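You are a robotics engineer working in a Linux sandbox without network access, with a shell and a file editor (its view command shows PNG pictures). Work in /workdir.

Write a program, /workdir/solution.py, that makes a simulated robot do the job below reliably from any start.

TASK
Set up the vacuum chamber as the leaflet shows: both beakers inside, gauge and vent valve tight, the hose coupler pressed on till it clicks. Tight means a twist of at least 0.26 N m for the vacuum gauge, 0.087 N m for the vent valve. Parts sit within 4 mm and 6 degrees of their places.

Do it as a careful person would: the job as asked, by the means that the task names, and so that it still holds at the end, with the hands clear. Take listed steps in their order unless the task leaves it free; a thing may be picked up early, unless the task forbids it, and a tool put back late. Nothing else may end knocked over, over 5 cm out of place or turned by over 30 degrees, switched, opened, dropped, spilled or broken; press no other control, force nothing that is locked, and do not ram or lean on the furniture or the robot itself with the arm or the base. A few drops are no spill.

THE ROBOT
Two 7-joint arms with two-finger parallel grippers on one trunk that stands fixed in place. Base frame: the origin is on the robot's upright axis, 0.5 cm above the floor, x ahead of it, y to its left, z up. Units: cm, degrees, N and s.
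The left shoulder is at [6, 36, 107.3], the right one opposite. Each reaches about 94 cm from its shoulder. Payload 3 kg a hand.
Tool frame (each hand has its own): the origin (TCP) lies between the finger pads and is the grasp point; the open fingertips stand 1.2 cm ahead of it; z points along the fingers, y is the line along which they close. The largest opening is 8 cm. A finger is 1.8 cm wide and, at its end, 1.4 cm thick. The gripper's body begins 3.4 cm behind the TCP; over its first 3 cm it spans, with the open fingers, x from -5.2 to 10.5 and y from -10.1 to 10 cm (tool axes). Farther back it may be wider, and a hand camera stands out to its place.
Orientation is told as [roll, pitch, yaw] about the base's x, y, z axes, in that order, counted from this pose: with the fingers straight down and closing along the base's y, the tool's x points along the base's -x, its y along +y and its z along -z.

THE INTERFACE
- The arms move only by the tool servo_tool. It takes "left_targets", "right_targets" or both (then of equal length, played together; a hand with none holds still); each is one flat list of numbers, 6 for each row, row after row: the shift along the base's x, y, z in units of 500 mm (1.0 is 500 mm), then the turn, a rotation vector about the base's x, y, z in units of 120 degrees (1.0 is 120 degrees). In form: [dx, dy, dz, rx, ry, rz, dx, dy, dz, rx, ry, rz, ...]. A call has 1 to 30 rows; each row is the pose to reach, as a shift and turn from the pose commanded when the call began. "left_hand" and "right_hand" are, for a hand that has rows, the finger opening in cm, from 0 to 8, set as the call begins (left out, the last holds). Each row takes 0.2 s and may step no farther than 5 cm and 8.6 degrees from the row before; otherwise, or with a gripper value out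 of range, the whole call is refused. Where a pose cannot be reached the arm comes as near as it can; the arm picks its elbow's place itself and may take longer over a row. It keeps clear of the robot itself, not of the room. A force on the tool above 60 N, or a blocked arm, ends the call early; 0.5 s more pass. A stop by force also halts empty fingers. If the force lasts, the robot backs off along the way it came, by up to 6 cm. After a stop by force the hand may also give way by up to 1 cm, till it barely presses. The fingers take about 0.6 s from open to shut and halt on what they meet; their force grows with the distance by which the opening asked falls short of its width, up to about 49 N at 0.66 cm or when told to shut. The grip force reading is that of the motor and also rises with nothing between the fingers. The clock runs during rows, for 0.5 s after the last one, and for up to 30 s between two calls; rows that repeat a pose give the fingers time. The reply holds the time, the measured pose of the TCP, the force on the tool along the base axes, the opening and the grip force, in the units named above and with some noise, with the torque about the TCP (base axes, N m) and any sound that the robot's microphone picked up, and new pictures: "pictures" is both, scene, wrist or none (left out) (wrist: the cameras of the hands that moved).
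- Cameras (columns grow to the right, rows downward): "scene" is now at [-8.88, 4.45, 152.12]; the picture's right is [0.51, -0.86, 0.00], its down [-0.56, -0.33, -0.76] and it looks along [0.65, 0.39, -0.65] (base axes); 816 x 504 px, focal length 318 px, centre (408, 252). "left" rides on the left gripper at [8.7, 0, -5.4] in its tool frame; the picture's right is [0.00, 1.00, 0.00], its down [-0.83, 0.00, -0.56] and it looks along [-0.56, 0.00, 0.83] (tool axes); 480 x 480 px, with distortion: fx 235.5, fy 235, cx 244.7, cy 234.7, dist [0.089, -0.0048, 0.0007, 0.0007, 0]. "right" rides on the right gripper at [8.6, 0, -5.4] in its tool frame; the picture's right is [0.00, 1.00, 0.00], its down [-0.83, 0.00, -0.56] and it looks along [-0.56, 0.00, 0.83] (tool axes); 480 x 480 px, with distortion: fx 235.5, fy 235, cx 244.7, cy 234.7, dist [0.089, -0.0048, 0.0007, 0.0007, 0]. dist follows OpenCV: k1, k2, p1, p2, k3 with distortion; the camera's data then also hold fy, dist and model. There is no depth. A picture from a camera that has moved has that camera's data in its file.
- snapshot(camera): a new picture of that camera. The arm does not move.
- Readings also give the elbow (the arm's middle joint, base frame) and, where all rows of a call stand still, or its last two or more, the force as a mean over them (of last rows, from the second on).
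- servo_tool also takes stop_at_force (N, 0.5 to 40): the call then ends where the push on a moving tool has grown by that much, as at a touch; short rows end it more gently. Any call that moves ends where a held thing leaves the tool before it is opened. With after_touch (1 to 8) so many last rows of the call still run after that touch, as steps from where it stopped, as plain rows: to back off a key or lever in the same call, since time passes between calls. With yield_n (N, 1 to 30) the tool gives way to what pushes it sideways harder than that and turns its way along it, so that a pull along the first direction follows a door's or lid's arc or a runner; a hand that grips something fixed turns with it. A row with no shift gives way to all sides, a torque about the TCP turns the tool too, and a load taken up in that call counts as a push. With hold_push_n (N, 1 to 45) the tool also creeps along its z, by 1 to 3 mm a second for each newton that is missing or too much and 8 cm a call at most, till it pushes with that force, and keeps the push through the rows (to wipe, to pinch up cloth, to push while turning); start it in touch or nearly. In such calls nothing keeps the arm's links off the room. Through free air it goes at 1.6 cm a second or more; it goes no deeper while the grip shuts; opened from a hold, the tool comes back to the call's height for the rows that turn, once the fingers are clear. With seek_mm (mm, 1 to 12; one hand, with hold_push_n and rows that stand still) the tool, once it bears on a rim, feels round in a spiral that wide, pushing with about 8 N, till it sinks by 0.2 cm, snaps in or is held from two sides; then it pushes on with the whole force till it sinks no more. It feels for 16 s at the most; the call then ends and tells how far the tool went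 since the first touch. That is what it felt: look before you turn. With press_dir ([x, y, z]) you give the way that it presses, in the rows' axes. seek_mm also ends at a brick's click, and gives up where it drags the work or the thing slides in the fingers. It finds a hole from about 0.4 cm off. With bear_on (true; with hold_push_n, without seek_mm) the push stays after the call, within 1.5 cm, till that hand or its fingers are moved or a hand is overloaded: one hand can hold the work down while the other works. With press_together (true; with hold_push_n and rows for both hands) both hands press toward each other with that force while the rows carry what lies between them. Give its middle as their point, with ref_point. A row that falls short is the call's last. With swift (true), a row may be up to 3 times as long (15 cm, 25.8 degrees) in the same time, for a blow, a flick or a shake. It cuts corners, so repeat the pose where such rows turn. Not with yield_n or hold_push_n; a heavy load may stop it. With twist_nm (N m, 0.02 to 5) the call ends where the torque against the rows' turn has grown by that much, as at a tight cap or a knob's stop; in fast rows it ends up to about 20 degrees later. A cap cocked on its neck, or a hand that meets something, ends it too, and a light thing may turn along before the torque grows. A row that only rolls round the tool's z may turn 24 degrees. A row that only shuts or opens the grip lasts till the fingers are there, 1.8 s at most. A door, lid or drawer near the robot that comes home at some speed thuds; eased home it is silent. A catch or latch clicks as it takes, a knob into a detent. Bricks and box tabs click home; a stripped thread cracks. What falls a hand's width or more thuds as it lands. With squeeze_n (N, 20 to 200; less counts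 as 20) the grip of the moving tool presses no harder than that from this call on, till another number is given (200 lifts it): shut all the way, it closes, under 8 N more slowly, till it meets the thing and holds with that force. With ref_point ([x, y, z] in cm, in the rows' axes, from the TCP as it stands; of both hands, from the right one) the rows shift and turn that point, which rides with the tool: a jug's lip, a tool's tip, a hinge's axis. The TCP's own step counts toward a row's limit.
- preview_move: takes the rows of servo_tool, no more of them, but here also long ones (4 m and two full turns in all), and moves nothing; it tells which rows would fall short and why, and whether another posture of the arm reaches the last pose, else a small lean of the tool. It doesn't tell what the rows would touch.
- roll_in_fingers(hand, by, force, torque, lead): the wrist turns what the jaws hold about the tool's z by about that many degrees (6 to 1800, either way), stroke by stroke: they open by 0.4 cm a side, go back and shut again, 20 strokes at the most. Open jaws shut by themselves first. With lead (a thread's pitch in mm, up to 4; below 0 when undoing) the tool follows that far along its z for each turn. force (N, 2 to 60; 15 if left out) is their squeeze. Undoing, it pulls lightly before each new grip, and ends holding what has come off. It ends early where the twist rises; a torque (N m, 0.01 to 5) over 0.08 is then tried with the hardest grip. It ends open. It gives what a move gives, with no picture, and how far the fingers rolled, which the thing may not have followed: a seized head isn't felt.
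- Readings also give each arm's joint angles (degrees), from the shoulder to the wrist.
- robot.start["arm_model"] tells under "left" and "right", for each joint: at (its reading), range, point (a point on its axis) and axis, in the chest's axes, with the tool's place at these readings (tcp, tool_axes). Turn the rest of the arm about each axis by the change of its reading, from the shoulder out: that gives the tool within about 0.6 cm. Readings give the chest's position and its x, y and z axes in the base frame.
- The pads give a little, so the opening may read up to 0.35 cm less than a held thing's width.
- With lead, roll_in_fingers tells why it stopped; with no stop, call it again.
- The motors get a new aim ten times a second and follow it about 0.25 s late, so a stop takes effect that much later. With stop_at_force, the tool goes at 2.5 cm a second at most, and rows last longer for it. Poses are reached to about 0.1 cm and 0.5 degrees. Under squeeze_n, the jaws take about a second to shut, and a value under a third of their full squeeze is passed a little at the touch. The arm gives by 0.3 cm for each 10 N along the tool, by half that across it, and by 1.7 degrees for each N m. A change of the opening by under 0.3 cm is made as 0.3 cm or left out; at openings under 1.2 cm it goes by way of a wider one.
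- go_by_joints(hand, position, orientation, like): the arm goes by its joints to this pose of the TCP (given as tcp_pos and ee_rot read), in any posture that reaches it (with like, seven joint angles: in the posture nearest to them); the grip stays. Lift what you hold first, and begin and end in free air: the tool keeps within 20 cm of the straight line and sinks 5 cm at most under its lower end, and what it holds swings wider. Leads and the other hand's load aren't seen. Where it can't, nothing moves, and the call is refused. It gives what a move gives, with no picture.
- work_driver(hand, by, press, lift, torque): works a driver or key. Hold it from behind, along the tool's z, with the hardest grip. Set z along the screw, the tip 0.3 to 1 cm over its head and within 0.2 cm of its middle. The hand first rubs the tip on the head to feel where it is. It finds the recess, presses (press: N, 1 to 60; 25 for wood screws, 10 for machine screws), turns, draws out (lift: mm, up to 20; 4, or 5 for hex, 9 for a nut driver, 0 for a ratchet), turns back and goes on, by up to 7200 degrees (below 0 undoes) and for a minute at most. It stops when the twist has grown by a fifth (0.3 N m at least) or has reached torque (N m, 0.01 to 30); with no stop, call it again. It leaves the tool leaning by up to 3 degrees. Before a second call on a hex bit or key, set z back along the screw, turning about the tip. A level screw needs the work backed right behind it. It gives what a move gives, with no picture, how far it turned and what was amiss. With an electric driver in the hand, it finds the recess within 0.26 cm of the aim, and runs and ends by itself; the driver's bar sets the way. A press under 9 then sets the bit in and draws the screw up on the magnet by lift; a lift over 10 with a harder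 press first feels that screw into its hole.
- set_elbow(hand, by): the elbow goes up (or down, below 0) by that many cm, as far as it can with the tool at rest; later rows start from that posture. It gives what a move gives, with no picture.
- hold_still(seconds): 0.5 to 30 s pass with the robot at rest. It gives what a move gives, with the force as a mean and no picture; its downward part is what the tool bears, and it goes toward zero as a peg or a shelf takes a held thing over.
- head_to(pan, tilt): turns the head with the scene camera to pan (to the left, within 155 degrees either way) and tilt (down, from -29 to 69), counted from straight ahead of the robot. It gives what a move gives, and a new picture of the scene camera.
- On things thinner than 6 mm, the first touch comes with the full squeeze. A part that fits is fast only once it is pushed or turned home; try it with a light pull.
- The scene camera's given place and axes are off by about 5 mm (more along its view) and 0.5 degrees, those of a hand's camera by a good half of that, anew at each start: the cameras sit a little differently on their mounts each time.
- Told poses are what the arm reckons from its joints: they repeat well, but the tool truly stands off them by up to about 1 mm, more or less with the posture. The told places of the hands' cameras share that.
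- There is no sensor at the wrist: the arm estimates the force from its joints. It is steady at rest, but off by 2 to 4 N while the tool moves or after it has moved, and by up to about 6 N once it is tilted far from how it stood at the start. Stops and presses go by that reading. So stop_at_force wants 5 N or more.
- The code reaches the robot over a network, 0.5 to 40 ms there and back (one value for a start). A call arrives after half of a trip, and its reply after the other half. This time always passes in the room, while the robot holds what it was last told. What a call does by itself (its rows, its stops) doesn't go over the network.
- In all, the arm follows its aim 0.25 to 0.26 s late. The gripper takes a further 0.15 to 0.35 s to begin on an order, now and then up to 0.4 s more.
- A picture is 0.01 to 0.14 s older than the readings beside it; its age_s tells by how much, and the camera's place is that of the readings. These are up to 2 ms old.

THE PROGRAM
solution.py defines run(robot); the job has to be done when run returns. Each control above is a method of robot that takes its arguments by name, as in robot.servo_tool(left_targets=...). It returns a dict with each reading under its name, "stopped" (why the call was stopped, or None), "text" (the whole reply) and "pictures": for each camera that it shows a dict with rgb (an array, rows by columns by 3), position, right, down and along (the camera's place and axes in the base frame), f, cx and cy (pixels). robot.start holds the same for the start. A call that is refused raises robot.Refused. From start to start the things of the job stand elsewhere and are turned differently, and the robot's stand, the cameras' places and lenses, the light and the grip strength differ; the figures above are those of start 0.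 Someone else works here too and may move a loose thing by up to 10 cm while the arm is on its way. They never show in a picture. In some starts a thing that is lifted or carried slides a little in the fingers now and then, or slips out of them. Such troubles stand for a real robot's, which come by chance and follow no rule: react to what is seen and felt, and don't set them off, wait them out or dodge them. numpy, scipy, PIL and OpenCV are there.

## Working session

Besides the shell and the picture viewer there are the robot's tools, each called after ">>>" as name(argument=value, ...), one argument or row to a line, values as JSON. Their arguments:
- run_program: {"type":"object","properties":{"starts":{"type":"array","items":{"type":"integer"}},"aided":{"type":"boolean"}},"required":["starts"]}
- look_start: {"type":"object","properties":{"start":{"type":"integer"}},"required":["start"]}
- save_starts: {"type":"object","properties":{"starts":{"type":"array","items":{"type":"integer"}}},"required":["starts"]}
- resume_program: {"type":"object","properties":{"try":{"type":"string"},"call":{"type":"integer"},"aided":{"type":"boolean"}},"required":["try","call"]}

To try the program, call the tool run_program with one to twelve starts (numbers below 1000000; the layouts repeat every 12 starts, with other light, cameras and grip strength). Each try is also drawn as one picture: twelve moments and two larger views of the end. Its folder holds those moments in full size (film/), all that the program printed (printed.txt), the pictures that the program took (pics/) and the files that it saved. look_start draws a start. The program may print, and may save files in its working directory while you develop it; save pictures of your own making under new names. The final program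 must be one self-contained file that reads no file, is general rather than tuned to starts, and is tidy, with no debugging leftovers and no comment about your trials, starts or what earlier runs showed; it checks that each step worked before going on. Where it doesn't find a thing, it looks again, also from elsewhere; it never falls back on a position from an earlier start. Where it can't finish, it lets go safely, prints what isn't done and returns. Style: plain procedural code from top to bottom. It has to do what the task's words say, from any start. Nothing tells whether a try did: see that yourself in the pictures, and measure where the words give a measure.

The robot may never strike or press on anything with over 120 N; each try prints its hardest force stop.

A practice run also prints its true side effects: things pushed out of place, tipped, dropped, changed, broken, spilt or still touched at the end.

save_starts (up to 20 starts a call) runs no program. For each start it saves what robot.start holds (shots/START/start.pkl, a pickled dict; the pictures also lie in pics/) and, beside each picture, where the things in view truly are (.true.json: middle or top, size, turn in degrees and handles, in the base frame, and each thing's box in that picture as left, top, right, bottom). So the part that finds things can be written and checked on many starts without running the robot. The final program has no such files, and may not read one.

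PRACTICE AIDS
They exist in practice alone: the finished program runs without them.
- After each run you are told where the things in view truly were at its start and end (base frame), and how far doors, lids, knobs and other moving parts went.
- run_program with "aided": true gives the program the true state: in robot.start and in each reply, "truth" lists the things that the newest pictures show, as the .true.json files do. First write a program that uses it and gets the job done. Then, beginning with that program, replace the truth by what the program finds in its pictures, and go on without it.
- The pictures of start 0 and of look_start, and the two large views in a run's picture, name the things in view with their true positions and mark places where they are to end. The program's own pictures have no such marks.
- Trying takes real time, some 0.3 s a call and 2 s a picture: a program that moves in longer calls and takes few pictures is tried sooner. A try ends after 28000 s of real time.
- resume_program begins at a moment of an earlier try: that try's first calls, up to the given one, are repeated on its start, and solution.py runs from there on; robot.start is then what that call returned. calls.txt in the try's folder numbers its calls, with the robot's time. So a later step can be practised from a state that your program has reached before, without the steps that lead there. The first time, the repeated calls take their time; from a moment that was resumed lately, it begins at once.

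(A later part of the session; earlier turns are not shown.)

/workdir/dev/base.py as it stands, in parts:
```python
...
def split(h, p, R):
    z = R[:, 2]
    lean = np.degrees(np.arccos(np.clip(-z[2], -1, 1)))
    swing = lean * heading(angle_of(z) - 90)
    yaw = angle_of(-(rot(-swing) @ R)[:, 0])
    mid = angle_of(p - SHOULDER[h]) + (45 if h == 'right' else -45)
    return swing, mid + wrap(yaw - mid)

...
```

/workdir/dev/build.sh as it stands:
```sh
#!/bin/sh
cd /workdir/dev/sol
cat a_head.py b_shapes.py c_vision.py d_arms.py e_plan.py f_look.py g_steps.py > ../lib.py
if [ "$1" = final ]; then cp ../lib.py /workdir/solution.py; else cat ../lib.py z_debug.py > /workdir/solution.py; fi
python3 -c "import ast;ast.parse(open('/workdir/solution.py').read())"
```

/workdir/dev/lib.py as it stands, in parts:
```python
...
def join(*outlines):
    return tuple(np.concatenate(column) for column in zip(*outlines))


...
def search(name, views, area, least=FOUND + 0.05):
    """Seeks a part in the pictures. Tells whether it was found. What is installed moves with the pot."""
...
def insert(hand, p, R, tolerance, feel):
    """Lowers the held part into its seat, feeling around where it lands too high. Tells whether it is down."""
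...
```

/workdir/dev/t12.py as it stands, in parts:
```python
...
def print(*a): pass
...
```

>>> run_program(
  starts=[2400,3301,4802,5103,6604,7205,8406,9907,12008,24009,36010,48011],
)

```text
start 2400: the program ran to its end; ended at 1305 s after 557 calls; force stops 0; side effects: none; picture: runs/033_start2400/film.png
truly, at the start (base frame, cm): vacuum pot middle [78.7, 37.2, 78.7], turned 113.0 degrees; cup carrier middle [56.3, 40.8, 78.0], turned 91.0 degrees; silicone beaker middle [67.0, 54.8, 77.5], turned -79.0 degrees; silicone beaker middle [75.3, 60.6, 77.5], turned 159.0 degrees; rim gasket middle [52.8, 68.3, 74.3], turned 10.0 degrees; chamber lid middle [65.8, 10.9, 76.5], turned -72.0 degrees; vacuum gauge middle [60.4, -15.2, 74.6], turned -43.0 degrees; vent valve middle [59.1, -5.9, 75.0], turned -41.0 degrees; hose coupler middle [72.4, -17.8, 77.5], turned -85.0 degrees; fittings holder middle [71.2, -11.1, 75.3], turned -85.0 degrees; vacuum hose middle [94.7, 1.2, 74.7]
truly, at the end (base frame, cm): vacuum pot middle [59.9, 32.0, 78.7], turned 113.0 degrees; cup carrier middle [60.2, 32.0, 78.5], turned 90.0 degrees; silicone beaker middle [60.3, 36.7, 78.5], turned 5.0 degrees; silicone beaker middle [60.3, 27.5, 78.5], turned 130.0 degrees; rim gasket middle [59.8, 32.0, 83.8], turned 11.0 degrees; chamber lid middle [59.8, 32.2, 87.0], turned -90.0 degrees; vacuum gauge middle [59.8, 32.2, 90.4], turned -30.0 degrees; vent valve middle [59.7, 38.2, 89.2], turned 105.0 degrees; hose coupler middle [60.4, 26.3, 90.2], turned -76.0 degrees
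Trying again: the first beaker slipped out of the fingers
Trying again: the second beaker slipped out of the fingers
The chamber is set up.

start 3301: the program ran to its end; ended at 1358 s after 581 calls; force stops 0; side effects: none; picture: runs/033_start3301/film.png
truly, at the start (base frame, cm): vacuum pot middle [87.6, 8.5, 78.7], turned -82.0 degrees; cup carrier middle [64.9, 11.3, 78.0], turned 13.0 degrees; silicone beaker middle [74.2, 27.2, 77.5], turned -54.0 degrees; silicone beaker middle [81.8, 44.0, 77.5], turned 178.0 degrees; rim gasket middle [65.9, 42.9, 74.3], turned -78.0 degrees; chamber lid middle [70.3, -8.5, 76.5], turned -83.0 degrees; vacuum gauge middle [77.9, -39.8, 74.6], turned -21.0 degrees; vent valve middle [65.9, -24.6, 75.0], turned 81.0 degrees; hose coupler middle [76.5, -34.2, 77.5], turned -87.0 degrees; fittings holder middle [75.6, -27.4, 75.3], turned -87.0 degrees
truly, at the end (base frame, cm): vacuum pot middle [66.2, 21.4, 78.7], turned -73.0 degrees; cup carrier middle [66.5, 21.3, 78.5], turned -81.0 degrees; silicone beaker middle [67.3, 16.7, 78.5], turned -20.0 degrees; silicone beaker middle [65.9, 25.8, 78.5], turned -178.0 degrees; rim gasket middle [66.3, 21.4, 83.8], turned -76.0 degrees; chamber lid middle [66.3, 21.5, 87.0], turned -84.0 degrees; vacuum gauge middle [66.3, 21.5, 90.4], turned -28.0 degrees; vent valve middle [65.6, 27.5, 89.2], turned 29.0 degrees; hose coupler middle [67.5, 15.7, 90.2], turned -76.0 degrees
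Trying again: a pose was out of reach
Trying again: the valve has moved
The chamber is set up.

start 4802: the program ran to its end; ended at 1276 s after 550 calls; force stops 0; side effects: none; picture: runs/033_start4802/film.png
truly, at the start (base frame, cm): vacuum pot middle [86.8, 5.8, 79.6], turned -93.0 degrees; cup carrier middle [61.1, 15.4, 78.9], turned -173.0 degrees; silicone beaker middle [78.5, 22.0, 78.4], turned -22.0 degrees; silicone beaker middle [69.7, 35.7, 78.4], turned 14.0 degrees; rim gasket middle [65.7, 50.4, 75.2], turned 99.0 degrees; chamber lid middle [70.1, -10.8, 77.4], turned -79.0 degrees; vacuum gauge middle [66.0, -28.0, 75.5], turned 12.0 degrees; vent valve middle [79.0, -47.4, 75.9], turned 80.0 degrees; hose coupler middle [78.1, -36.4, 78.4], turned -71.0 degrees; fittings holder middle [75.7, -30.1, 76.2], turned -73.0 degrees
truly, at the end (base frame, cm): vacuum pot middle [66.9, 10.9, 79.6], turned -97.0 degrees; cup carrier middle [66.8, 10.6, 79.4], turned 92.0 degrees; silicone beaker middle [67.0, 6.1, 79.4], turned 9.0 degrees; silicone beaker middle [66.7, 15.2, 79.4], turned 12.0 degrees; rim gasket middle [66.9, 10.9, 84.7], turned 98.0 degrees; chamber lid middle [67.0, 10.9, 87.9], turned -88.0 degrees; vacuum gauge middle [67.0, 10.9, 91.3], turned -32.0 degrees; vent valve middle [66.8, 16.9, 90.1], turned 165.0 degrees; hose coupler middle [67.8, 5.1, 91.1], turned -73.0 degrees
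The chamber is set up.

start 5103: the program ran to its end; ended at 1204 s after 516 calls; force stops 0; side effects: none; picture: runs/033_start5103/film.png
truly, at the start (base frame, cm): vacuum pot middle [85.7, 3.6, 78.5], turned -84.0 degrees; cup carrier middle [63.2, 20.4, 77.8], turned 90.0 degrees; silicone beaker middle [85.2, 38.6, 77.3], turned 4.0 degrees; silicone beaker middle [81.5, 21.6, 77.3], turned -98.0 degrees; rim gasket middle [57.1, 45.8, 74.1], turned 85.0 degrees; chamber lid middle [67.0, -8.8, 76.3], turned -81.0 degrees; vacuum gauge middle [64.9, -25.9, 74.4], turned 148.0 degrees; vent valve middle [69.7, -44.4, 74.8], turned -66.0 degrees; hose coupler middle [74.8, -38.5, 77.3], turned -77.0 degrees; fittings holder middle [72.7, -32.0, 75.1], turned -77.0 degrees
truly, at the end (base frame, cm): vacuum pot middle [64.2, 13.1, 78.5], turned -84.0 degrees; cup carrier middle [64.2, 13.1, 78.3], turned 91.0 degrees; silicone beaker middle [64.5, 8.5, 78.3], turned -70.0 degrees; silicone beaker middle [64.3, 17.6, 78.3], turned -84.0 degrees; rim gasket middle [64.2, 13.1, 83.6], turned 85.0 degrees; chamber lid middle [64.3, 13.0, 86.8], turned -89.0 degrees; vacuum gauge middle [64.3, 13.0, 90.3], turned -151.0 degrees; vent valve middle [64.2, 19.0, 89.0], turned 80.0 degrees; hose coupler middle [64.9, 6.8, 90.0], turned -104.0 degrees
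The chamber is set up.

start 6604: the program ran to its end; ended at 1210 s after 524 calls; force stops 0; side effects: none; picture: runs/033_start6604/film.png
truly, at the start (base frame, cm): vacuum pot middle [83.3, 18.9, 79.5], turned -173.0 degrees; cup carrier middle [63.6, 21.4, 78.7], turned -85.0 degrees; silicone beaker middle [69.9, 7.7, 78.2], turned 150.0 degrees; silicone beaker middle [82.5, 36.1, 78.2], turned 42.0 degrees; rim gasket middle [62.8, 46.3, 75.0], turned -79.0 degrees; chamber lid middle [72.2, -8.7, 77.2], turned -80.0 degrees; vacuum gauge middle [61.8, -34.9, 75.3], turned 113.0 degrees; vent valve middle [68.1, -44.6, 75.7], turned -169.0 degrees; hose coupler middle [68.7, -38.9, 78.2], turned -86.0 degrees; fittings holder middle [67.7, -32.1, 76.0], turned -86.0 degrees
truly, at the end (base frame, cm): vacuum pot middle [64.4, 21.2, 79.5], turned -171.0 degrees; cup carrier middle [64.5, 21.3, 79.2], turned -88.0 degrees; silicone beaker middle [64.4, 25.8, 79.2], turned 135.0 degrees; silicone beaker middle [64.6, 16.7, 79.2], turned -3.0 degrees; rim gasket middle [64.4, 21.3, 84.5], turned -79.0 degrees; chamber lid middle [64.5, 21.3, 87.7], turned -89.0 degrees; vacuum gauge middle [64.5, 21.3, 91.2], turned 90.0 degrees; vent valve middle [64.4, 27.3, 89.9], turned 99.0 degrees; hose coupler middle [65.0, 15.0, 90.9], turned -121.0 degrees
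The chamber is set up.

start 7205: the program ran to its end; ended at 1233 s after 534 calls; force stops 0; side effects: none; picture: runs/033_start7205/film.png
truly, at the start (base frame, cm): vacuum pot middle [86.5, 2.0, 79.3], turned -77.0 degrees; cup carrier middle [65.3, 15.0, 78.6], turned -97.0 degrees; silicone beaker middle [60.4, 28.9, 78.1], turned -101.0 degrees; silicone beaker middle [82.1, 18.1, 78.1], turned 33.0 degrees; rim gasket middle [60.8, 45.4, 74.9], turned 76.0 degrees; chamber lid middle [65.4, -11.2, 77.1], turned -92.0 degrees; vacuum gauge middle [54.5, -24.5, 75.2], turned 148.0 degrees; vent valve middle [57.6, -45.6, 75.6], turned 16.0 degrees; hose coupler middle [66.0, -41.8, 78.1], turned -96.0 degrees; fittings holder middle [66.2, -35.0, 75.9], turned -96.0 degrees
truly, at the end (base frame, cm): vacuum pot middle [65.3, 11.2, 79.3], turned -75.0 degrees; cup carrier middle [65.5, 11.1, 79.1], turned 92.0 degrees; silicone beaker middle [65.7, 6.5, 79.1], turned -101.0 degrees; silicone beaker middle [65.4, 15.6, 79.1], turned 78.0 degrees; rim gasket middle [65.2, 11.3, 84.4], turned 73.0 degrees; chamber lid middle [65.1, 11.3, 87.6], turned -91.0 degrees; vacuum gauge middle [65.1, 11.3, 91.1], turned 73.0 degrees; vent valve middle [65.1, 17.3, 89.8], turned 15.0 degrees; hose coupler middle [65.5, 5.0, 90.8], turned -121.0 degrees
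Trying again: the valve has moved
The chamber is set up.

start 8406: the program ran to its end; ended at 571 s after 259 calls; force stops 0; side effects: none; picture: runs/033_start8406/film.png
truly, at the start (base frame, cm): vacuum pot middle [86.4, -1.4, 79.3], turned -98.0 degrees; cup carrier middle [65.8, 22.7, 78.5], turned -100.0 degrees; silicone beaker middle [71.6, 4.9, 78.1], turned 20.0 degrees; silicone beaker middle [84.7, 18.2, 78.1], turned 56.0 degrees; rim gasket middle [72.4, 44.4, 74.8], turned 1.0 degrees; chamber lid middle [64.8, -10.6, 77.0], turned -88.0 degrees; vacuum gauge middle [62.3, -36.5, 75.1], turned -157.0 degrees; vent valve middle [55.9, -29.5, 75.5], turned -126.0 degrees; hose coupler middle [67.6, -42.6, 78.0], turned -88.0 degrees; fittings holder middle [66.8, -35.8, 75.8], turned -88.0 degrees
truly, at the end (base frame, cm): vacuum pot middle [76.1, 7.1, 79.3], turned -97.0 degrees; cup carrier middle [76.2, 7.2, 79.1], turned -90.0 degrees; silicone beaker middle [76.2, 2.5, 79.1], turned 5.0 degrees; silicone beaker middle [90.8, 11.6, 76.3], turned 40.0 degrees; rim gasket middle [72.4, 44.4, 74.8], turned 1.0 degrees; chamber lid middle [64.8, -10.6, 77.0], turned -88.0 degrees; vacuum gauge middle [62.3, -36.5, 75.1], turned -157.0 degrees; vent valve middle [55.9, -29.5, 75.5], turned -126.0 degrees; hose coupler middle [67.6, -42.6, 78.0], turned -88.0 degrees
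Trying again: the first beaker slipped out of the fingers
Trying again: there is no way to take the second beaker
Trying again: there is no way to take the second beaker
Trying again: there is no way to take the second beaker
Trying again: there is no way to take the second beaker
Trying again: there is no way to take the second beaker
Trying again: there is no way to take the second beaker
Trying again: there is no way to take the second beaker
Trying again: there is no way to take the second beaker
Trying again: there is no way to take the second beaker
Trying again: there is no way to take the second beaker
Trying again: there is no way to take the second beaker
Trying again: there is no way to take the second beaker
Trying again: there is no way to take the second beaker
Trying again: there is no way to take the second beaker
Stopped: there is no way to take the second beaker. Not done: second beaker, gasket, lid, gauge, valve, coupler

start 9907: the program ran to its end; ended at 1804 s after 762 calls; force stops 0; side effects: none; picture: runs/033_start9907/film.png
truly, at the start (base frame, cm): vacuum pot middle [84.3, 12.4, 79.6], turned 1.0 degrees; cup carrier middle [62.2, 13.6, 78.8], turned 163.0 degrees; silicone beaker middle [82.9, 27.6, 78.3], turned -54.0 degrees; silicone beaker middle [81.4, 48.7, 78.3], turned -37.0 degrees; rim gasket middle [62.6, 40.1, 75.1], turned -77.0 degrees; chamber lid middle [67.0, -13.6, 77.3], turned -84.0 degrees; vacuum gauge middle [71.3, -47.6, 75.4], turned -154.0 degrees; vent valve middle [63.1, -32.9, 75.8], turned 66.0 degrees; hose coupler middle [71.8, -39.8, 78.3], turned -89.0 degrees; fittings holder middle [71.1, -33.0, 76.1], turned -89.0 degrees
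truly, at the end (base frame, cm): vacuum pot middle [61.6, 15.1, 79.6], turned -123.0 degrees; cup carrier middle [61.6, 15.1, 79.3], turned -26.0 degrees; silicone beaker middle [57.5, 17.1, 79.3], turned -141.0 degrees; silicone beaker middle [65.7, 13.1, 79.3], turned -169.0 degrees; rim gasket middle [61.6, 15.0, 84.6], turned 153.0 degrees; chamber lid middle [61.7, 14.9, 87.8], turned 133.0 degrees; vacuum gauge middle [61.7, 14.9, 91.3], turned -62.0 degrees; vent valve middle [65.8, 10.5, 90.0], turned -41.0 degrees; hose coupler middle [71.8, -39.8, 78.3], turned -89.0 degrees
Trying again: the first beaker slipped out of the fingers
Trying again: the lid slipped out of the fingers
Trying again: the fingers did not close on the valve
Stopped: the valve was not found. Not done: valve, coupler

start 12008: the program ran to its end; ended at 1183 s after 517 calls; force stops 0; side effects: none; picture: runs/033_start12008/film.png
truly, at the start (base frame, cm): vacuum pot middle [85.2, 28.2, 78.5], turned 14.0 degrees; cup carrier middle [63.6, 29.8, 77.8], turned -96.0 degrees; silicone beaker middle [89.3, 46.2, 77.3], turned -96.0 degrees; silicone beaker middle [81.5, 49.7, 77.3], turned -174.0 degrees; rim gasket middle [64.3, 55.9, 74.1], turned 109.0 degrees; chamber lid middle [75.0, 2.5, 76.3], turned -84.0 degrees; vacuum gauge middle [58.1, -22.7, 74.4], turned 4.0 degrees; vent valve middle [60.1, -14.1, 74.8], turned 29.0 degrees; hose coupler middle [70.9, -27.4, 77.3], turned -88.0 degrees; fittings holder middle [70.1, -20.6, 75.1], turned -88.0 degrees
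truly, at the end (base frame, cm): vacuum pot middle [66.2, 22.0, 78.5], turned 13.0 degrees; cup carrier middle [66.2, 22.0, 78.3], turned -91.0 degrees; silicone beaker middle [66.1, 17.3, 78.3], turned 174.0 degrees; silicone beaker middle [66.4, 26.6, 78.3], turned 141.0 degrees; rim gasket middle [66.1, 22.0, 83.6], turned 103.0 degrees; chamber lid middle [66.1, 22.1, 86.8], turned -98.0 degrees; vacuum gauge middle [66.1, 22.1, 90.3], turned 174.0 degrees; vent valve middle [66.9, 28.0, 89.0], turned 87.0 degrees; hose coupler middle [65.8, 16.3, 90.0], turned -74.0 degrees
The chamber is set up.

start 24009: the program ran to its end; ended at 1240 s after 530 calls; force stops 0; side effects: none; picture: runs/033_start24009/film.png
truly, at the start (base frame, cm): vacuum pot middle [84.6, -2.1, 78.3], turned -87.0 degrees; cup carrier middle [64.8, 15.4, 77.6], turned -98.0 degrees; silicone beaker middle [62.3, 1.0, 77.1], turned 105.0 degrees; silicone beaker middle [81.7, 14.1, 77.1], turned 118.0 degrees; rim gasket middle [79.9, 36.5, 73.9], turned 97.0 degrees; chamber lid middle [61.6, -17.1, 76.1], turned -94.0 degrees; vacuum gauge middle [53.4, -32.2, 74.2], turned -14.0 degrees; vent valve middle [61.7, -54.4, 74.6], turned 85.0 degrees; hose coupler middle [59.7, -47.6, 77.1], turned -100.0 degrees; fittings holder middle [60.3, -40.8, 74.9], turned -100.0 degrees; vacuum hose middle [87.6, -37.8, 74.3]
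truly, at the end (base frame, cm): vacuum pot middle [68.5, 5.6, 78.3], turned -85.0 degrees; cup carrier middle [68.5, 5.6, 78.1], turned -89.0 degrees; silicone beaker middle [68.8, 1.0, 78.1], turned 179.0 degrees; silicone beaker middle [68.6, 10.2, 78.1], turned 148.0 degrees; rim gasket middle [68.6, 5.6, 83.4], turned 96.0 degrees; chamber lid middle [68.7, 5.7, 86.6], turned -90.0 degrees; vacuum gauge middle [68.7, 5.7, 90.0], turned -32.0 degrees; vent valve middle [68.7, 11.7, 88.8], turned 145.0 degrees; hose coupler middle [69.1, -0.8, 89.8], turned -137.0 degrees; fittings holder middle [60.3, -40.8, 74.9], turned -100.0 degrees
The chamber is set up.

start 36010: the program ran to its end; ended at 1195 s after 520 calls; force stops 0; side effects: none; picture: runs/033_start36010/film.png
truly, at the start (base frame, cm): vacuum pot middle [79.3, 33.0, 79.7], turned -49.0 degrees; cup carrier middle [54.9, 41.6, 79.0], turned -74.0 degrees; silicone beaker middle [68.0, 49.0, 78.5], turned -55.0 degrees; silicone beaker middle [81.3, 50.6, 78.5], turned -15.0 degrees; rim gasket middle [55.2, 69.8, 75.3], turned 62.0 degrees; chamber lid middle [62.7, 8.4, 77.5], turned -77.0 degrees; vacuum gauge middle [81.1, 15.3, 75.6], turned -159.0 degrees; vent valve middle [73.3, -21.2, 76.0], turned 172.0 degrees; hose coupler middle [71.3, -16.4, 78.5], turned -78.0 degrees; fittings holder middle [69.3, -9.9, 76.3], turned -78.0 degrees
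truly, at the end (base frame, cm): vacuum pot middle [59.9, 31.3, 79.7], turned -50.0 degrees; cup carrier middle [60.0, 31.3, 79.5], turned -91.0 degrees; silicone beaker middle [60.0, 26.8, 79.5], turned -71.0 degrees; silicone beaker middle [60.1, 35.9, 79.5], turned -17.0 degrees; rim gasket middle [59.8, 31.3, 84.8], turned 57.0 degrees; chamber lid middle [59.7, 31.3, 88.0], turned -93.0 degrees; vacuum gauge middle [59.7, 31.3, 91.5], turned -34.0 degrees; vent valve middle [60.0, 37.3, 90.2], turned 77.0 degrees; hose coupler middle [60.0, 25.4, 91.2], turned -75.0 degrees
The chamber is set up.

start 48011: the program ran to its end; ended at 1277 s after 557 calls; force stops 0; side effects: none; picture: runs/033_start48011/film.png
truly, at the start (base frame, cm): vacuum pot middle [85.6, 8.5, 80.0], turned 179.0 degrees; cup carrier middle [60.6, 22.8, 79.3], turned 80.0 degrees; silicone beaker middle [84.0, 55.3, 78.8], turned -88.0 degrees; silicone beaker middle [83.6, 26.3, 78.8], turned -115.0 degrees; rim gasket middle [61.4, 53.7, 75.6], turned 115.0 degrees; chamber lid middle [64.4, -2.5, 77.8], turned -86.0 degrees; vacuum gauge middle [75.2, -41.3, 75.9], turned -124.0 degrees; vent valve middle [58.5, -29.0, 76.3], turned -48.0 degrees; hose coupler middle [68.5, -37.1, 78.8], turned -82.0 degrees; fittings holder middle [67.0, -30.4, 76.6], turned -82.0 degrees
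truly, at the end (base frame, cm): vacuum pot middle [65.3, 19.0, 80.0], turned 178.0 degrees; cup carrier middle [65.6, 19.0, 79.8], turned 92.0 degrees; silicone beaker middle [65.9, 14.3, 79.8], turned 168.0 degrees; silicone beaker middle [65.4, 23.5, 79.8], turned -70.0 degrees; rim gasket middle [65.4, 19.0, 85.1], turned 112.0 degrees; chamber lid middle [65.3, 18.9, 88.3], turned -87.0 degrees; vacuum gauge middle [65.3, 18.9, 91.7], turned 74.0 degrees; vent valve middle [65.0, 24.9, 90.5], turned 98.0 degrees; hose coupler middle [66.1, 12.6, 91.5], turned -121.0 degrees
The chamber is set up.
```

```bash
cd /workdir/dev; cp ../solution.py final_033.py; cmp lib.py ../solution.py && echo same; ls ../runs/033_start9907 ../runs/033_start9907/pics | head -20; sed -n '1,3p' ../runs/033_start9907/calls.txt | cut -c1-250; wc -l ../runs/033_start9907/calls.txt
```

```text
same
../runs/033_start9907:
calls.txt
film
film.png
pics
printed.txt
solution.py

../runs/033_start9907/pics:
000_left.json
000_left.png
000_right.json
000_right.png
000_scene.json
000_scene.png
004_left.json
004_left.png
006_left.json
006_left.png
009_left.json
1 2.9 s servo_tool
2 5.4 s servo_tool
3 6.3 s servo_tool
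762 ../runs/033_start9907/calls.txt
```

View /workdir/runs/033_start9907/film.png

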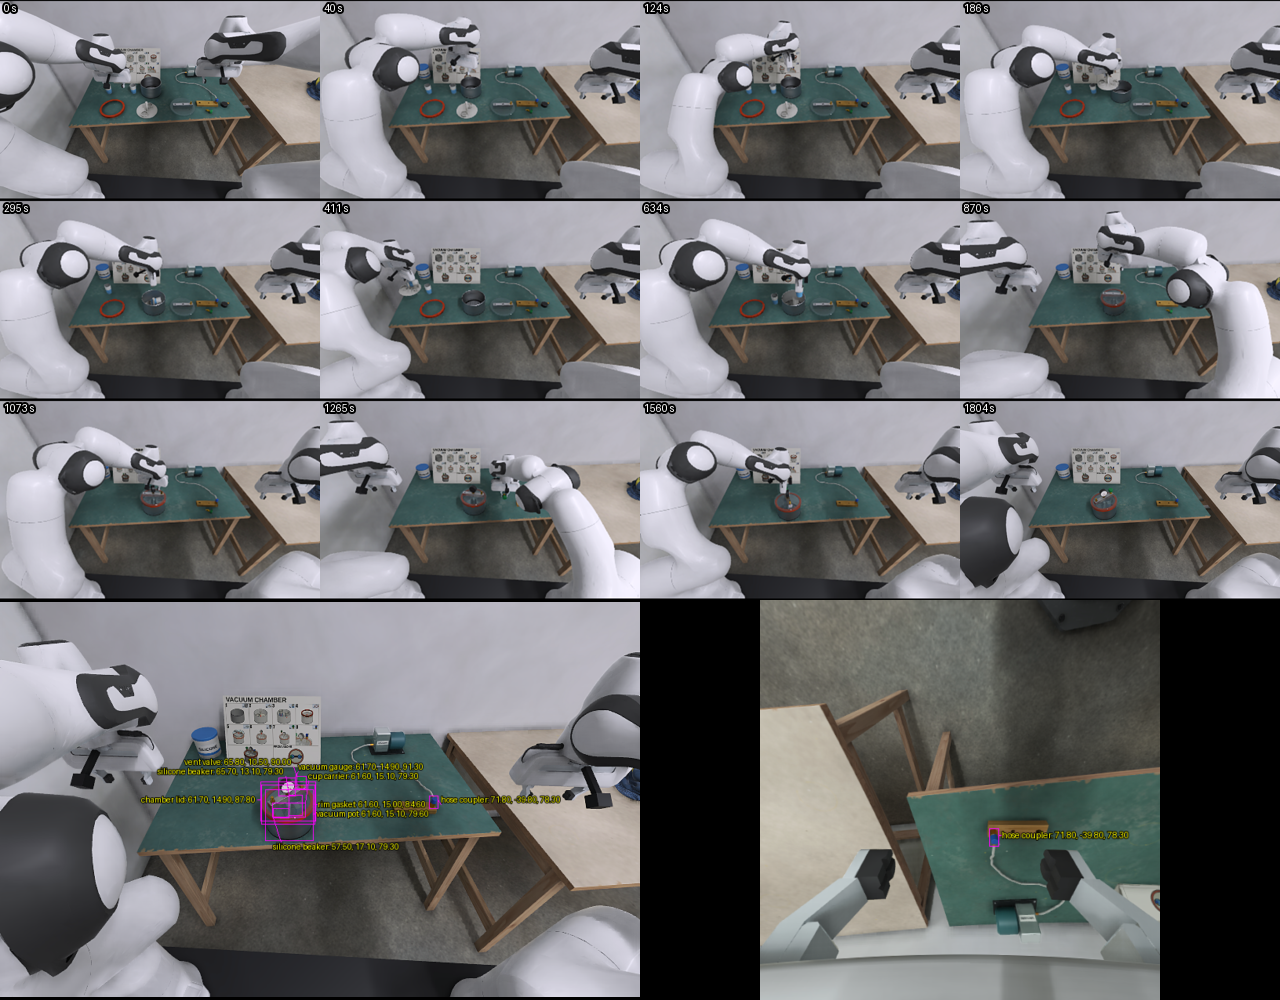

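```bash
cd /workdir/dev; ./build.sh; tail -1 ../solution.py | cut -c1-60
```

```text
    print('cpu %.0f s, real %.0f s, %d pictures'%(_time.proc
```

>>> run_program(
  starts=[9907,8406,3301],
  aided=true,
)

```text
start 9907: the program ran to its end; ended at 1498 s after 635 calls; force stops 0; side effects: none; picture: runs/034_start9907/film.png
truly, at the start (base frame, cm): vacuum pot middle [84.3, 12.4, 79.6], turned 1.0 degrees; cup carrier middle [62.2, 13.6, 78.8], turned 163.0 degrees; silicone beaker middle [82.9, 27.6, 78.3], turned -54.0 degrees; silicone beaker middle [81.4, 48.7, 78.3], turned -37.0 degrees; rim gasket middle [62.6, 40.1, 75.1], turned -77.0 degrees; chamber lid middle [67.0, -13.6, 77.3], turned -84.0 degrees; vacuum gauge middle [71.3, -47.6, 75.4], turned -154.0 degrees; vent valve middle [63.1, -32.9, 75.8], turned 66.0 degrees; hose coupler middle [71.8, -39.8, 78.3], turned -89.0 degrees; fittings holder middle [71.1, -33.0, 76.1], turned -89.0 degrees
truly, at the end (base frame, cm): vacuum pot middle [62.2, 15.8, 79.6], turned -12.0 degrees; cup carrier middle [62.3, 15.8, 79.3], turned 80.0 degrees; silicone beaker middle [63.1, 20.2, 79.3], turned -125.0 degrees; silicone beaker middle [61.5, 11.3, 79.3], turned 18.0 degrees; rim gasket middle [62.1, 15.9, 84.6], turned -84.0 degrees; chamber lid middle [62.0, 16.0, 87.8], turned -108.0 degrees; vacuum gauge middle [62.0, 16.0, 91.3], turned -163.0 degrees; vent valve middle [63.9, 21.7, 90.0], turned 88.0 degrees; hose coupler middle [60.8, 10.4, 91.0], turned -76.0 degrees
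Trying again: the carrier slipped out of the fingers
Trying again: the second beaker slipped out of the fingers
The chamber is set up.
cpu 89 s, real 1562 s, 121 pictures

start 8406: the program ran to its end; ended at 1311 s after 571 calls; force stops 0; side effects: none; picture: runs/034_start8406/film.png
truly, at the start (base frame, cm): vacuum pot middle [86.4, -1.4, 79.3], turned -98.0 degrees; cup carrier middle [65.8, 22.7, 78.5], turned -100.0 degrees; silicone beaker middle [71.6, 4.9, 78.1], turned 20.0 degrees; silicone beaker middle [84.7, 18.2, 78.1], turned 56.0 degrees; rim gasket middle [72.4, 44.4, 74.8], turned 1.0 degrees; chamber lid middle [64.8, -10.6, 77.0], turned -88.0 degrees; vacuum gauge middle [62.3, -36.5, 75.1], turned -157.0 degrees; vent valve middle [55.9, -29.5, 75.5], turned -126.0 degrees; hose coupler middle [67.6, -42.6, 78.0], turned -88.0 degrees; fittings holder middle [66.8, -35.8, 75.8], turned -88.0 degrees
truly, at the end (base frame, cm): vacuum pot middle [66.0, 11.3, 79.3], turned -109.0 degrees; cup carrier middle [66.1, 11.2, 79.0], turned -102.0 degrees; silicone beaker middle [65.3, 6.7, 79.1], turned -6.0 degrees; silicone beaker middle [67.2, 15.7, 79.1], turned 89.0 degrees; rim gasket middle [65.9, 11.3, 84.3], turned -15.0 degrees; chamber lid middle [65.8, 11.4, 87.5], turned -104.0 degrees; vacuum gauge middle [65.8, 11.4, 91.0], turned -45.0 degrees; vent valve middle [67.2, 17.2, 89.8], turned 139.0 degrees; hose coupler middle [65.0, 5.4, 90.8], turned -105.0 degrees
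Trying again: the carrier has moved
The chamber is set up.
cpu 68 s, real 1486 s, 105 pictures

start 3301: the program ran to its end; ended at 1197 s after 506 calls; force stops 0; side effects: none; picture: runs/034_start3301/film.png
truly, at the start (base frame, cm): vacuum pot middle [87.6, 8.5, 78.7], turned -82.0 degrees; cup carrier middle [64.9, 11.3, 78.0], turned 13.0 degrees; silicone beaker middle [74.2, 27.2, 77.5], turned -54.0 degrees; silicone beaker middle [81.8, 44.0, 77.5], turned 178.0 degrees; rim gasket middle [65.9, 42.9, 74.3], turned -78.0 degrees; chamber lid middle [70.3, -8.5, 76.5], turned -83.0 degrees; vacuum gauge middle [77.9, -39.8, 74.6], turned -21.0 degrees; vent valve middle [65.9, -24.6, 75.0], turned 81.0 degrees; hose coupler middle [76.5, -34.2, 77.5], turned -87.0 degrees; fittings holder middle [75.6, -27.4, 75.3], turned -87.0 degrees
truly, at the end (base frame, cm): vacuum pot middle [67.1, 13.5, 78.7], turned -78.0 degrees; cup carrier middle [67.4, 13.4, 78.5], turned -85.0 degrees; silicone beaker middle [67.8, 8.8, 78.5], turned -24.0 degrees; silicone beaker middle [67.0, 17.9, 78.5], turned 178.0 degrees; rim gasket middle [67.1, 13.6, 83.8], turned -79.0 degrees; chamber lid middle [67.0, 13.7, 87.0], turned -87.0 degrees; vacuum gauge middle [67.0, 13.7, 90.5], turned -24.0 degrees; vent valve middle [66.7, 19.6, 89.2], turned 97.0 degrees; hose coupler middle [67.8, 7.8, 90.2], turned -75.0 degrees
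The chamber is set up.
cpu 71 s, real 1376 s, 91 pictures
```

```bash
cd /workdir/dev; for s in 9907 8406; do echo == $s; awk '/screw_in gauge/{f=1} f' ../runs/034_start$s/log.txt | grep -E "screw_in|twist_tight|lid c|twist|turn_fitting -> (True|False by [0-9]+ to (9[0-9][0-9]|1...))" | tr -s ' ' | sed 's/\[ /[/g; s/ \]/]/g' | cut -c1-150; done
```

```text
== 9907
 347 860 screw_in gauge
 352 873 refit -> True v[95, 96] lid c[62.01 16.04 87.81] y-95 t0.1 m87 | err [0.01 0.04 0.01] y-95.0 t0
 396 985 turn_fitting -> False by 180 to 904
 416 1034 turn_fitting -> False by 179 to 1084
 436 1061 twist_tight -> True
 436 1061 turn_fitting -> True by 8 to 1092
 443 1074 refit -> True v[97, 98] lid c[62.01 15.96 87.8] y-107 t0.1 m84 | err [0.01 0.06 0.] y-108.0 t0
 443 1074 screw_in -> True
 480 1174 refit -> True v[106] lid c[62.03 16.2 87.8] y-107 t0.1 m75 | err [0.03 0.3 0.] y-108.0 t0
 483 1178 refit -> True v[106, 107] lid c[62.02 16.05 87.77] y-107 t0.1 m72 | err [0.02 0.15 -0.03] y-108.0 t0
 497 1214 refit -> True v[108, 109] lid c[62.11 16.02 87.77] y-106 t0.1 m75 | err [0.01 0.02 -0.03] y-107.0 t0
 497 1214 screw_in valve
 501 1221 refit -> True v[110, 111] lid c[62.08 15.99 87.76] y-106 t0.1 m74 | err [-0.02 -0.01 -0.04] y-107.0 t0
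 565 1382 turn_fitting -> False by 99 to 998
 579 1411 twist_tight -> True
 579 1411 turn_fitting -> True by 81 to 1079
 586 1425 refit -> True v[112, 113] lid c[61.99 15.93 87.76] y-107 t0.1 m78 | err [-0.01 0.03 -0.04] y-108.0 t0
 586 1425 screw_in -> True
 600 1463 refit -> True v[117] lid c[62.02 15.91 87.76] y-107 t0.1 m73 | err [0.02 0.01 -0.04] y-108.0 t0
 603 1467 refit -> True v[117, 118] lid c[62.07 15.9 87.78] y-107 t0.1 m74 | err [0.07 -0. -0.02] y-108.0 t0
 617 1493 refit -> True v[119, 120] lid c[62.1 15.91 87.78] y-107 t0.1 m81 | err [0.1 -0.09 -0.02] y-108.0 t0
== 8406
 282 697 screw_in gauge
 286 704 refit -> True v[79, 80] lid c[67.05 11.19 87.57] y-88 t0.1 m86 | err [-0.05 -0.01 0.07] y-88.0 t0
 350 862 turn_fitting -> False by 180 to 1027
 365 893 twist_tight -> False
 374 901 twist_tight -> True
 374 901 turn_fitting -> True by 56 to 1083
 381 915 refit -> True v[81, 82] lid c[67.03 11.1 87.56] y-91 t0.1 m85 | err [-0.07 0. 0.06] y-92.0 t0
 381 915 screw_in -> True
 395 954 refit -> True v[86] lid c[67.05 11.19 87.56] y-91 t0.1 m75 | err [-0.05 0.09 0.06] y-92.0 t0
 398 958 refit -> True v[86, 87] lid c[67.09 11.13 87.54] y-91 t0.2 m85 | err [-0.01 0.03 0.04] y-92.0 t0
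 410 982 refit -> True v[88, 89] lid c[67.02 11.15 87.53] y-91 t0.2 m80 | err [0.02 -0.05 0.03] y-91.0 t0
 410 982 screw_in valve
 416 1001 refit -> True v[90, 91] lid c[67.03 11.2 87.53] y-91 t0.2 m81 | err [0.03 0. 0.03] y-91.0 t0
 480 1159 turn_fitting -> False by 99 to 998
 492 1185 twist_tight -> False
 498 1191 twist_tight -> True
 498 1191 turn_fitting -> True by 89 to 1088
 505 1204 refit -> True v[92, 93] lid c[66.43 11.31 87.53] y-103 t0.2 m45 | err [0.33 -0.09 0.03] y-100.0 t0
 505 1204 screw_in -> False
 505 1204 screw_in valve
 509 1212 refit -> True v[94, 95] lid c[66.09 11.37 87.53] y-100 t0.2 m82 | err [-0.01 -0.03 0.03] y-100.0 t0
 519 1228 twist_tight -> True
 519 1228 turn_fitting -> True by 3 to 1092
 526 1240 refit -> True v[96, 97] lid c[65.82 11.43 87.52] y-103 t0.2 m80 | err [0.02 0.03 0.02] y-104.0 t0
 526 1240 screw_in -> True
 540 1278 refit -> True v[101] lid c[65.81 11.39 87.52] y-103 t0.2 m76 | err [0.01 -0.01 0.02] y-104.0 t0
 543 1283 refit -> True v[101, 102] lid c[65.84 11.4 87.51] y-103 t0.2 m77 | err [0.04 -0. 0.01] y-104.0 t0
 557 1306 refit -> True v[103, 104] lid c[65.84 11.36 87.51] y-103 t0.2 m72 | err [0.04 -0.04 0.01] y-104.0 t0
```

```bash
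cd /workdir/dev; g(){ ./tr 034 $1 $2 $3 400 | sed -E 's/ J\[.*//; s/ [0-9.]+ ([lr]) / /; s/r\[[-0-9.]+,[-0-9.]+,/r[/; s/T\[[-0-9.]+,[-0-9.]+,/T[/; s/\{twist_nm:0.35\}/tw/; s/\{(left|right)_hand:([0-9.]+)[^}]*\}/o\2/'; }; g 9907 408 437; echo; g 9907 568 580; echo; g 8406 483 499
```

```text
408 n1  p[61.94,15.81,93.58] r[-59.4] F[-2.4,-0.3,21.8] T[-0.11] g2.21 
409 n1  p[61.94,15.81,93.58] r[-59.4] F[-2.6,-0.4,21.7] T[-0.1] g2.21 
410 n29 tw p[61.89,15.8,93.56] r[-101.7] F[2.1,-2.7,17.3] T[-0.09] g2.21 
411 n1  p[61.89,15.81,93.56] r[-101.8] F[2.4,-3.7,17.1] T[-0.1] g2.21 
412 n1  p[61.89,15.81,93.56] r[-101.8] F[2.2,-3.0,17.1] T[-0.09] g2.21 
413 n29 tw p[61.87,15.82,93.52] r[-143.4] F[-1.9,-4.0,19.5] T[-0.03] g2.21 
414 n1  p[61.87,15.82,93.52] r[-143.4] F[-2.4,-2.5,19.8] T[-0.14] g2.21 
415 n1  p[61.86,15.82,93.52] r[-143.4] F[1.2,-4.5,18.9] T[-0.16] g2.21 
416 n8 tw p[61.88,15.82,93.51] r[-154.2] F[-0.7,-0.6,19.5] T[0.06] g2.21 
417 n4  p[61.88,15.87,93.52] r[-154.3] F[0.7,-2.2,0.1] T[-0.15] g2.21 
418 n5 o6.4 p[61.89,15.9,93.54] r[-154.3] F[1.1,-1.0,0.3] T[-0.16] g6.38 
419 n20  p[61.9,15.95,93.53] r[-10.3] F[2.2,-0.5,-1.2] T[-0.23] g6.38 
420 n5  p[61.9,15.95,93.57] r[25.7] F[1.2,-1.5,-1.0] T[-0.18] g6.38 
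421 n8 {squeeze_n:200,left_hand:0.0} p[61.89,15.93,93.59] r[25.7] F[1.8,-1.4,-1.2] T[-0.15] g2.21 
422 n4  p[61.9,15.92,93.59] r[25.7] F[-4.9,2.5,20.5] T[-0.14] g2.21 
423 n1  p[61.9,15.93,93.59] r[25.7] F[-1.2,-0.1,19.8] T[-0.12] g2.21 
424 n29 tw p[61.91,15.95,93.59] r[21.9] F[1.7,-1.8,-2.1] T[-0.09] g2.21 row 5 (
425 n4  p[61.91,15.95,93.58] r[22.0] F[-5.5,1.0,20.0] T[-0.07] g2.21 
426 n1  p[61.92,15.95,93.58] r[22.0] F[-5.3,1.0,19.9] T[-0.05] g2.21 
427 n2  p[61.97,15.92,93.57] r[21.0] F[-1.0,-0.8,20.1] T[0.46] g2.21 
428 n1  p[61.97,15.92,93.57] r[21.1] F[-1.7,-1.4,20.3] T[-0.03] g2.21 
429 n2  p[62.01,15.92,93.57] r[20.3] F[-1.0,-2.0,19.0] T[0.49] g2.21 
430 n1  p[62.01,15.92,93.57] r[20.4] F[1.0,-1.3,18.6] T[-0.04] g2.21 
431 n2  p[62.0,15.9,93.57] r[19.3] F[0.4,-1.1,18.3] T[0.46] g2.21 
432 n1  p[62.0,15.89,93.57] r[19.4] F[1.0,-0.2,18.3] T[-0.01] g2.21 
433 n2  p[61.98,15.88,93.57] r[18.4] F[1.3,-1.7,19.8] T[0.44] g2.21 
434 n1  p[61.99,15.88,93.56] r[18.4] F[-1.7,-0.3,20.5] T[-0.06] g2.21 
435 n2  p[62.04,15.89,93.56] r[17.4] F[1.1,-1.2,19.6] T[0.53] g2.21 
436 n1  p[62.04,15.89,93.56] r[17.5] F[0.8,-0.5,20.3] T[0.09] g2.21 
437 n4  p[61.98,15.95,93.55] r[17.4] F[3.7,-3.3,0.5] T[0.0] g2.21 

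568 n14  p[63.83,21.74,92.02] r[-56.5] F[4.6,-1.5,-1.1] T[-0.12] g3.86 
569 n8 {squeeze_n:200,left_hand:0.0} p[63.83,21.75,92.03] r[-56.6] F[4.3,-2.5,-0.9] T[-0.17] g2.82 
570 n1  p[63.83,21.75,92.03] r[-56.6] F[3.6,-2.4,1.3] T[-0.17] g2.82 
571 n29 tw p[63.87,21.75,92.01] r[-98.7] F[0.4,-2.3,2.9] T[-0.26] g2.82 
572 n1  p[63.87,21.75,92.01] r[-98.7] F[0.6,-2.3,2.8] T[-0.27] g2.82 
573 n29 tw p[63.91,21.71,92.02] r[-136.1] F[2.2,-2.0,-0.5] T[-0.21] g2.82 row 27 
574 n2  p[63.92,21.71,92.02] r[-136.1] F[-1.7,-0.2,10.7] T[-0.22] g2.82 
575 n1  p[63.92,21.7,92.02] r[-136.1] F[-1.5,-0.1,10.8] T[-0.22] g2.82 
576 n2  p[63.92,21.71,92.01] r[-137.3] F[-0.5,-0.4,9.7] T[0.16] g2.82 
577 n1  p[63.92,21.71,92.01] r[-137.3] F[0.7,-0.4,9.5] T[-0.2] g2.82 
578 n2  p[63.93,21.71,92.0] r[-138.2] F[1.6,-2.3,9.2] T[0.3] g2.82 
579 n1  p[63.93,21.7,92.0] r[-138.1] F[1.3,-1.7,9.3] T[-0.13] g2.82 
580 n2  p[63.86,21.71,92.02] r[-138.0] F[4.9,-3.1,-2.2] T[-0.1] g2.82 

483 n14  p[67.07,17.19,91.78] r[-41.1] F[-1.2,-2.2,1.9] T[0.0] g3.81 
484 n8 {squeeze_n:200,left_hand:0.0} p[67.09,17.24,91.78] r[-41.2] F[-0.4,-1.6,1.7] T[-0.01] g2.89 
485 n1  p[67.09,17.24,91.78] r[-41.2] F[-1.0,-1.7,3.8] T[-0.02] g2.89 
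486 n29 tw p[67.1,17.24,91.77] r[-83.1] F[-1.9,-1.4,5.3] T[-0.16] g2.89 
487 n1  p[67.1,17.24,91.77] r[-83.1] F[-2.0,-1.7,5.4] T[-0.16] g2.89 
488 n29 tw p[67.15,17.22,91.74] r[-122.3] F[-1.1,-4.2,3.1] T[-0.17] g2.89 row 29 
489 n2  p[67.15,17.21,91.73] r[-122.3] F[-4.4,-2.1,13.4] T[-0.18] g2.89 
490 n1  p[67.16,17.22,91.73] r[-122.3] F[-3.6,-4.0,12.9] T[-0.17] g2.89 
491 n2  p[67.16,17.22,91.73] r[-124.0] F[-3.3,-2.4,12.0] T[-0.11] g2.89 
492 n1  p[67.16,17.22,91.73] r[-124.0] F[-3.3,-2.2,12.0] T[-0.11] g2.89 
493 n2  p[67.16,17.22,91.74] r[-124.0] F[0.0,-4.1,2.0] T[-0.12] g2.89 
494 n12 tw p[67.15,17.31,91.75] r[-129.9] F[-0.6,-1.6,1.7] T[-0.14] g2.89 row 6 (
495 n2  p[67.15,17.3,91.74] r[-129.9] F[-4.5,0.3,12.2] T[-0.15] g2.89 
496 n1  p[67.15,17.3,91.74] r[-129.9] F[-1.5,0.1,11.8] T[-0.16] g2.89 
497 n2  p[67.16,17.28,91.75] r[-130.7] F[-1.4,-1.3,10.7] T[0.3] g2.89 
498 n1  p[67.16,17.28,91.75] r[-130.6] F[-1.0,-2.1,10.5] T[-0.11] g2.89 
499 n2  p[67.16,17.28,91.75] r[-130.7] F[-2.1,-1.4,1.5] T[-0.11] g2.89 
```

```bash
cd /workdir/dev; grep -l -i "crack" ../runs/*/log.txt ../runs/*/printed.txt 2>/dev/null; cat > tq.py <<'E'
import glob,re,sys,numpy as np
rows=[]
for d in sorted(glob.glob('../runs/0*_start*')):
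    if not int(sys.argv[1])<=int(d[8:11]): continue
    try: L=open(d+'/log.txt').read().split('\n'); T=open(d+'/trace.txt').read().split('\n')
    except: continue
    tr={}
    for l in T:
        m=re.match(r'(\d+) .*? n(\d+) .*r(\[.*?\]) F(\[.*?\]) T(\[.*?\])',l)
        if m: tr[int(m.group(1))]=(int(m.group(2)),eval(m.group(3))[2],eval(m.group(4))[2],eval(m.group(5))[2])
    out={}; name=None
    for l in L:
        m=re.search(r'screw_in (gauge|valve)',l)
        if m: name=m.group(1); out.setdefault(name,dict(y=[],tw=[],n=0,false=0))
        if not name: continue
        o=out[name]
        m=re.search(r'lid c.*?\] y(-?\d+)',l)
        if m: o['y'].append(int(m.group(1)))
        if 'twist_tight -> False' in l: o['false']+=1
        if 'twist_tight -> True' in l:
            c=int(l.split()[0]); tw=[]
            while tr[c-1][0]==2 and abs(tr[c-1][1]-tr[c-2][1])>.25: tw.insert(0,tr[c-1][3]-tr[c][3]); c-=2
            o['tw']=tw
        m=re.search(r'turn_fitting -> True by -?\d+ to (\d+)',l)
        if m: o['n']=int(m.group(1))
        if 'screw_in ->' in l: name=None
    if len(out)==2 and all(o['tw'] for o in out.values()): rows.append((max(out['gauge']['tw']),d[8:11]+d[17:].rjust(5),out))
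rows.sort(key=lambda r:r[0])
for _,k,out in rows[:int(sys.argv[2])]+rows[-4:]: print(k,' | '.join('%s %d lid %d f%d %s'%(n[0],o['n'],o['y'][-1]-o['y'][0],o['false'],np.round(o['tw'],2)) for n,o in out.items()))
for n in ('gauge','valve'):
    print(n,len(rows),'turn',np.percentile([r[2][n]['n'] for r in rows],[0,5,50,95,100]),'lid',np.percentile([r[2][n]['y'][-1]-r[2][n]['y'][0] for r in rows],[0,5,50,95,100]),'tw',np.percentile([max(r[2][n]['tw']) for r in rows],[0,5,50,95,100]).round(2),'false',np.mean([r[2][n]['false'] for r in rows]))
E
python3 tq.py 20 12
```

```text
021   73 g 1075 lid 0 f1 [0.38 0.37 0.37 0.39 0.41] | v 1081 lid -5 f0 [0.52]
023   86 g 1080 lid 0 f1 [0.41 0.42 0.4  0.41 0.39] | v 1076 lid -1 f0 [0.63]
028  110 g 1076 lid 0 f2 [0.41 0.4  0.42] | v 1095 lid -3 f2 [0.42]
023   91 g 1076 lid 0 f0 [0.39 0.46 0.4  0.43 0.42] | v 1078 lid -2 f0 [0.61]
027  105 g 1083 lid 0 f0 [0.4  0.45 0.49 0.49 0.51] | v 1089 lid 0 f0 [0.32 0.3  0.27 0.29 0.3 ]
034 9907 g 1092 lid -12 f0 [0.49 0.53 0.47 0.5  0.44] | v 1079 lid -1 f0 [0.36 0.43]
021   80 g 1079 lid 0 f4 [0.54] | v 1079 lid 0 f0 [0.34 0.56]
032  122 g 1082 lid -3 f1 [0.54] | v 1085 lid -8 f0 [0.47]
023   77 g 1080 lid -1 f2 [0.55] | v 1083 lid -1 f0 [0.3 0.4]
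028   77 g 1081 lid -2 f1 [0.55] | v 1084 lid -1 f2 [0.32 0.39]
028  108 g 1076 lid 0 f3 [0.56] | v 1080 lid 0 f0 [0.47]
032  123 g 1068 lid 0 f0 [0.45 0.45 0.47 0.51 0.56] | v 1081 lid -3 f1 [0.71]
028  117 g 1080 lid 0 f1 [0.89] | v 1079 lid 0 f0 [0.47]
023   93 g 1080 lid 0 f1 [0.92] | v 1080 lid -1 f1 [0.42]
028  109 g 1080 lid -1 f1 [0.94] | v 1083 lid -1 f2 [0.22 0.32 0.41]
032  126 g 1079 lid 0 f1 [0.98] | v 1080 lid 0 f0 [0.71]
gauge 53 turn [1068.  1075.6 1081.  1084.4 1094. ] lid [-12.   -3.4  -1.    0.    0. ] tw [0.41 0.44 0.64 0.9  0.98] false 1.0377358490566038
valve 53 turn [1075.  1078.  1081.  1092.4 1095. ] lid [-12.  -5.  -1.   0.   1.] tw [0.32 0.39 0.45 0.71 0.93] false 0.37735849056603776
```

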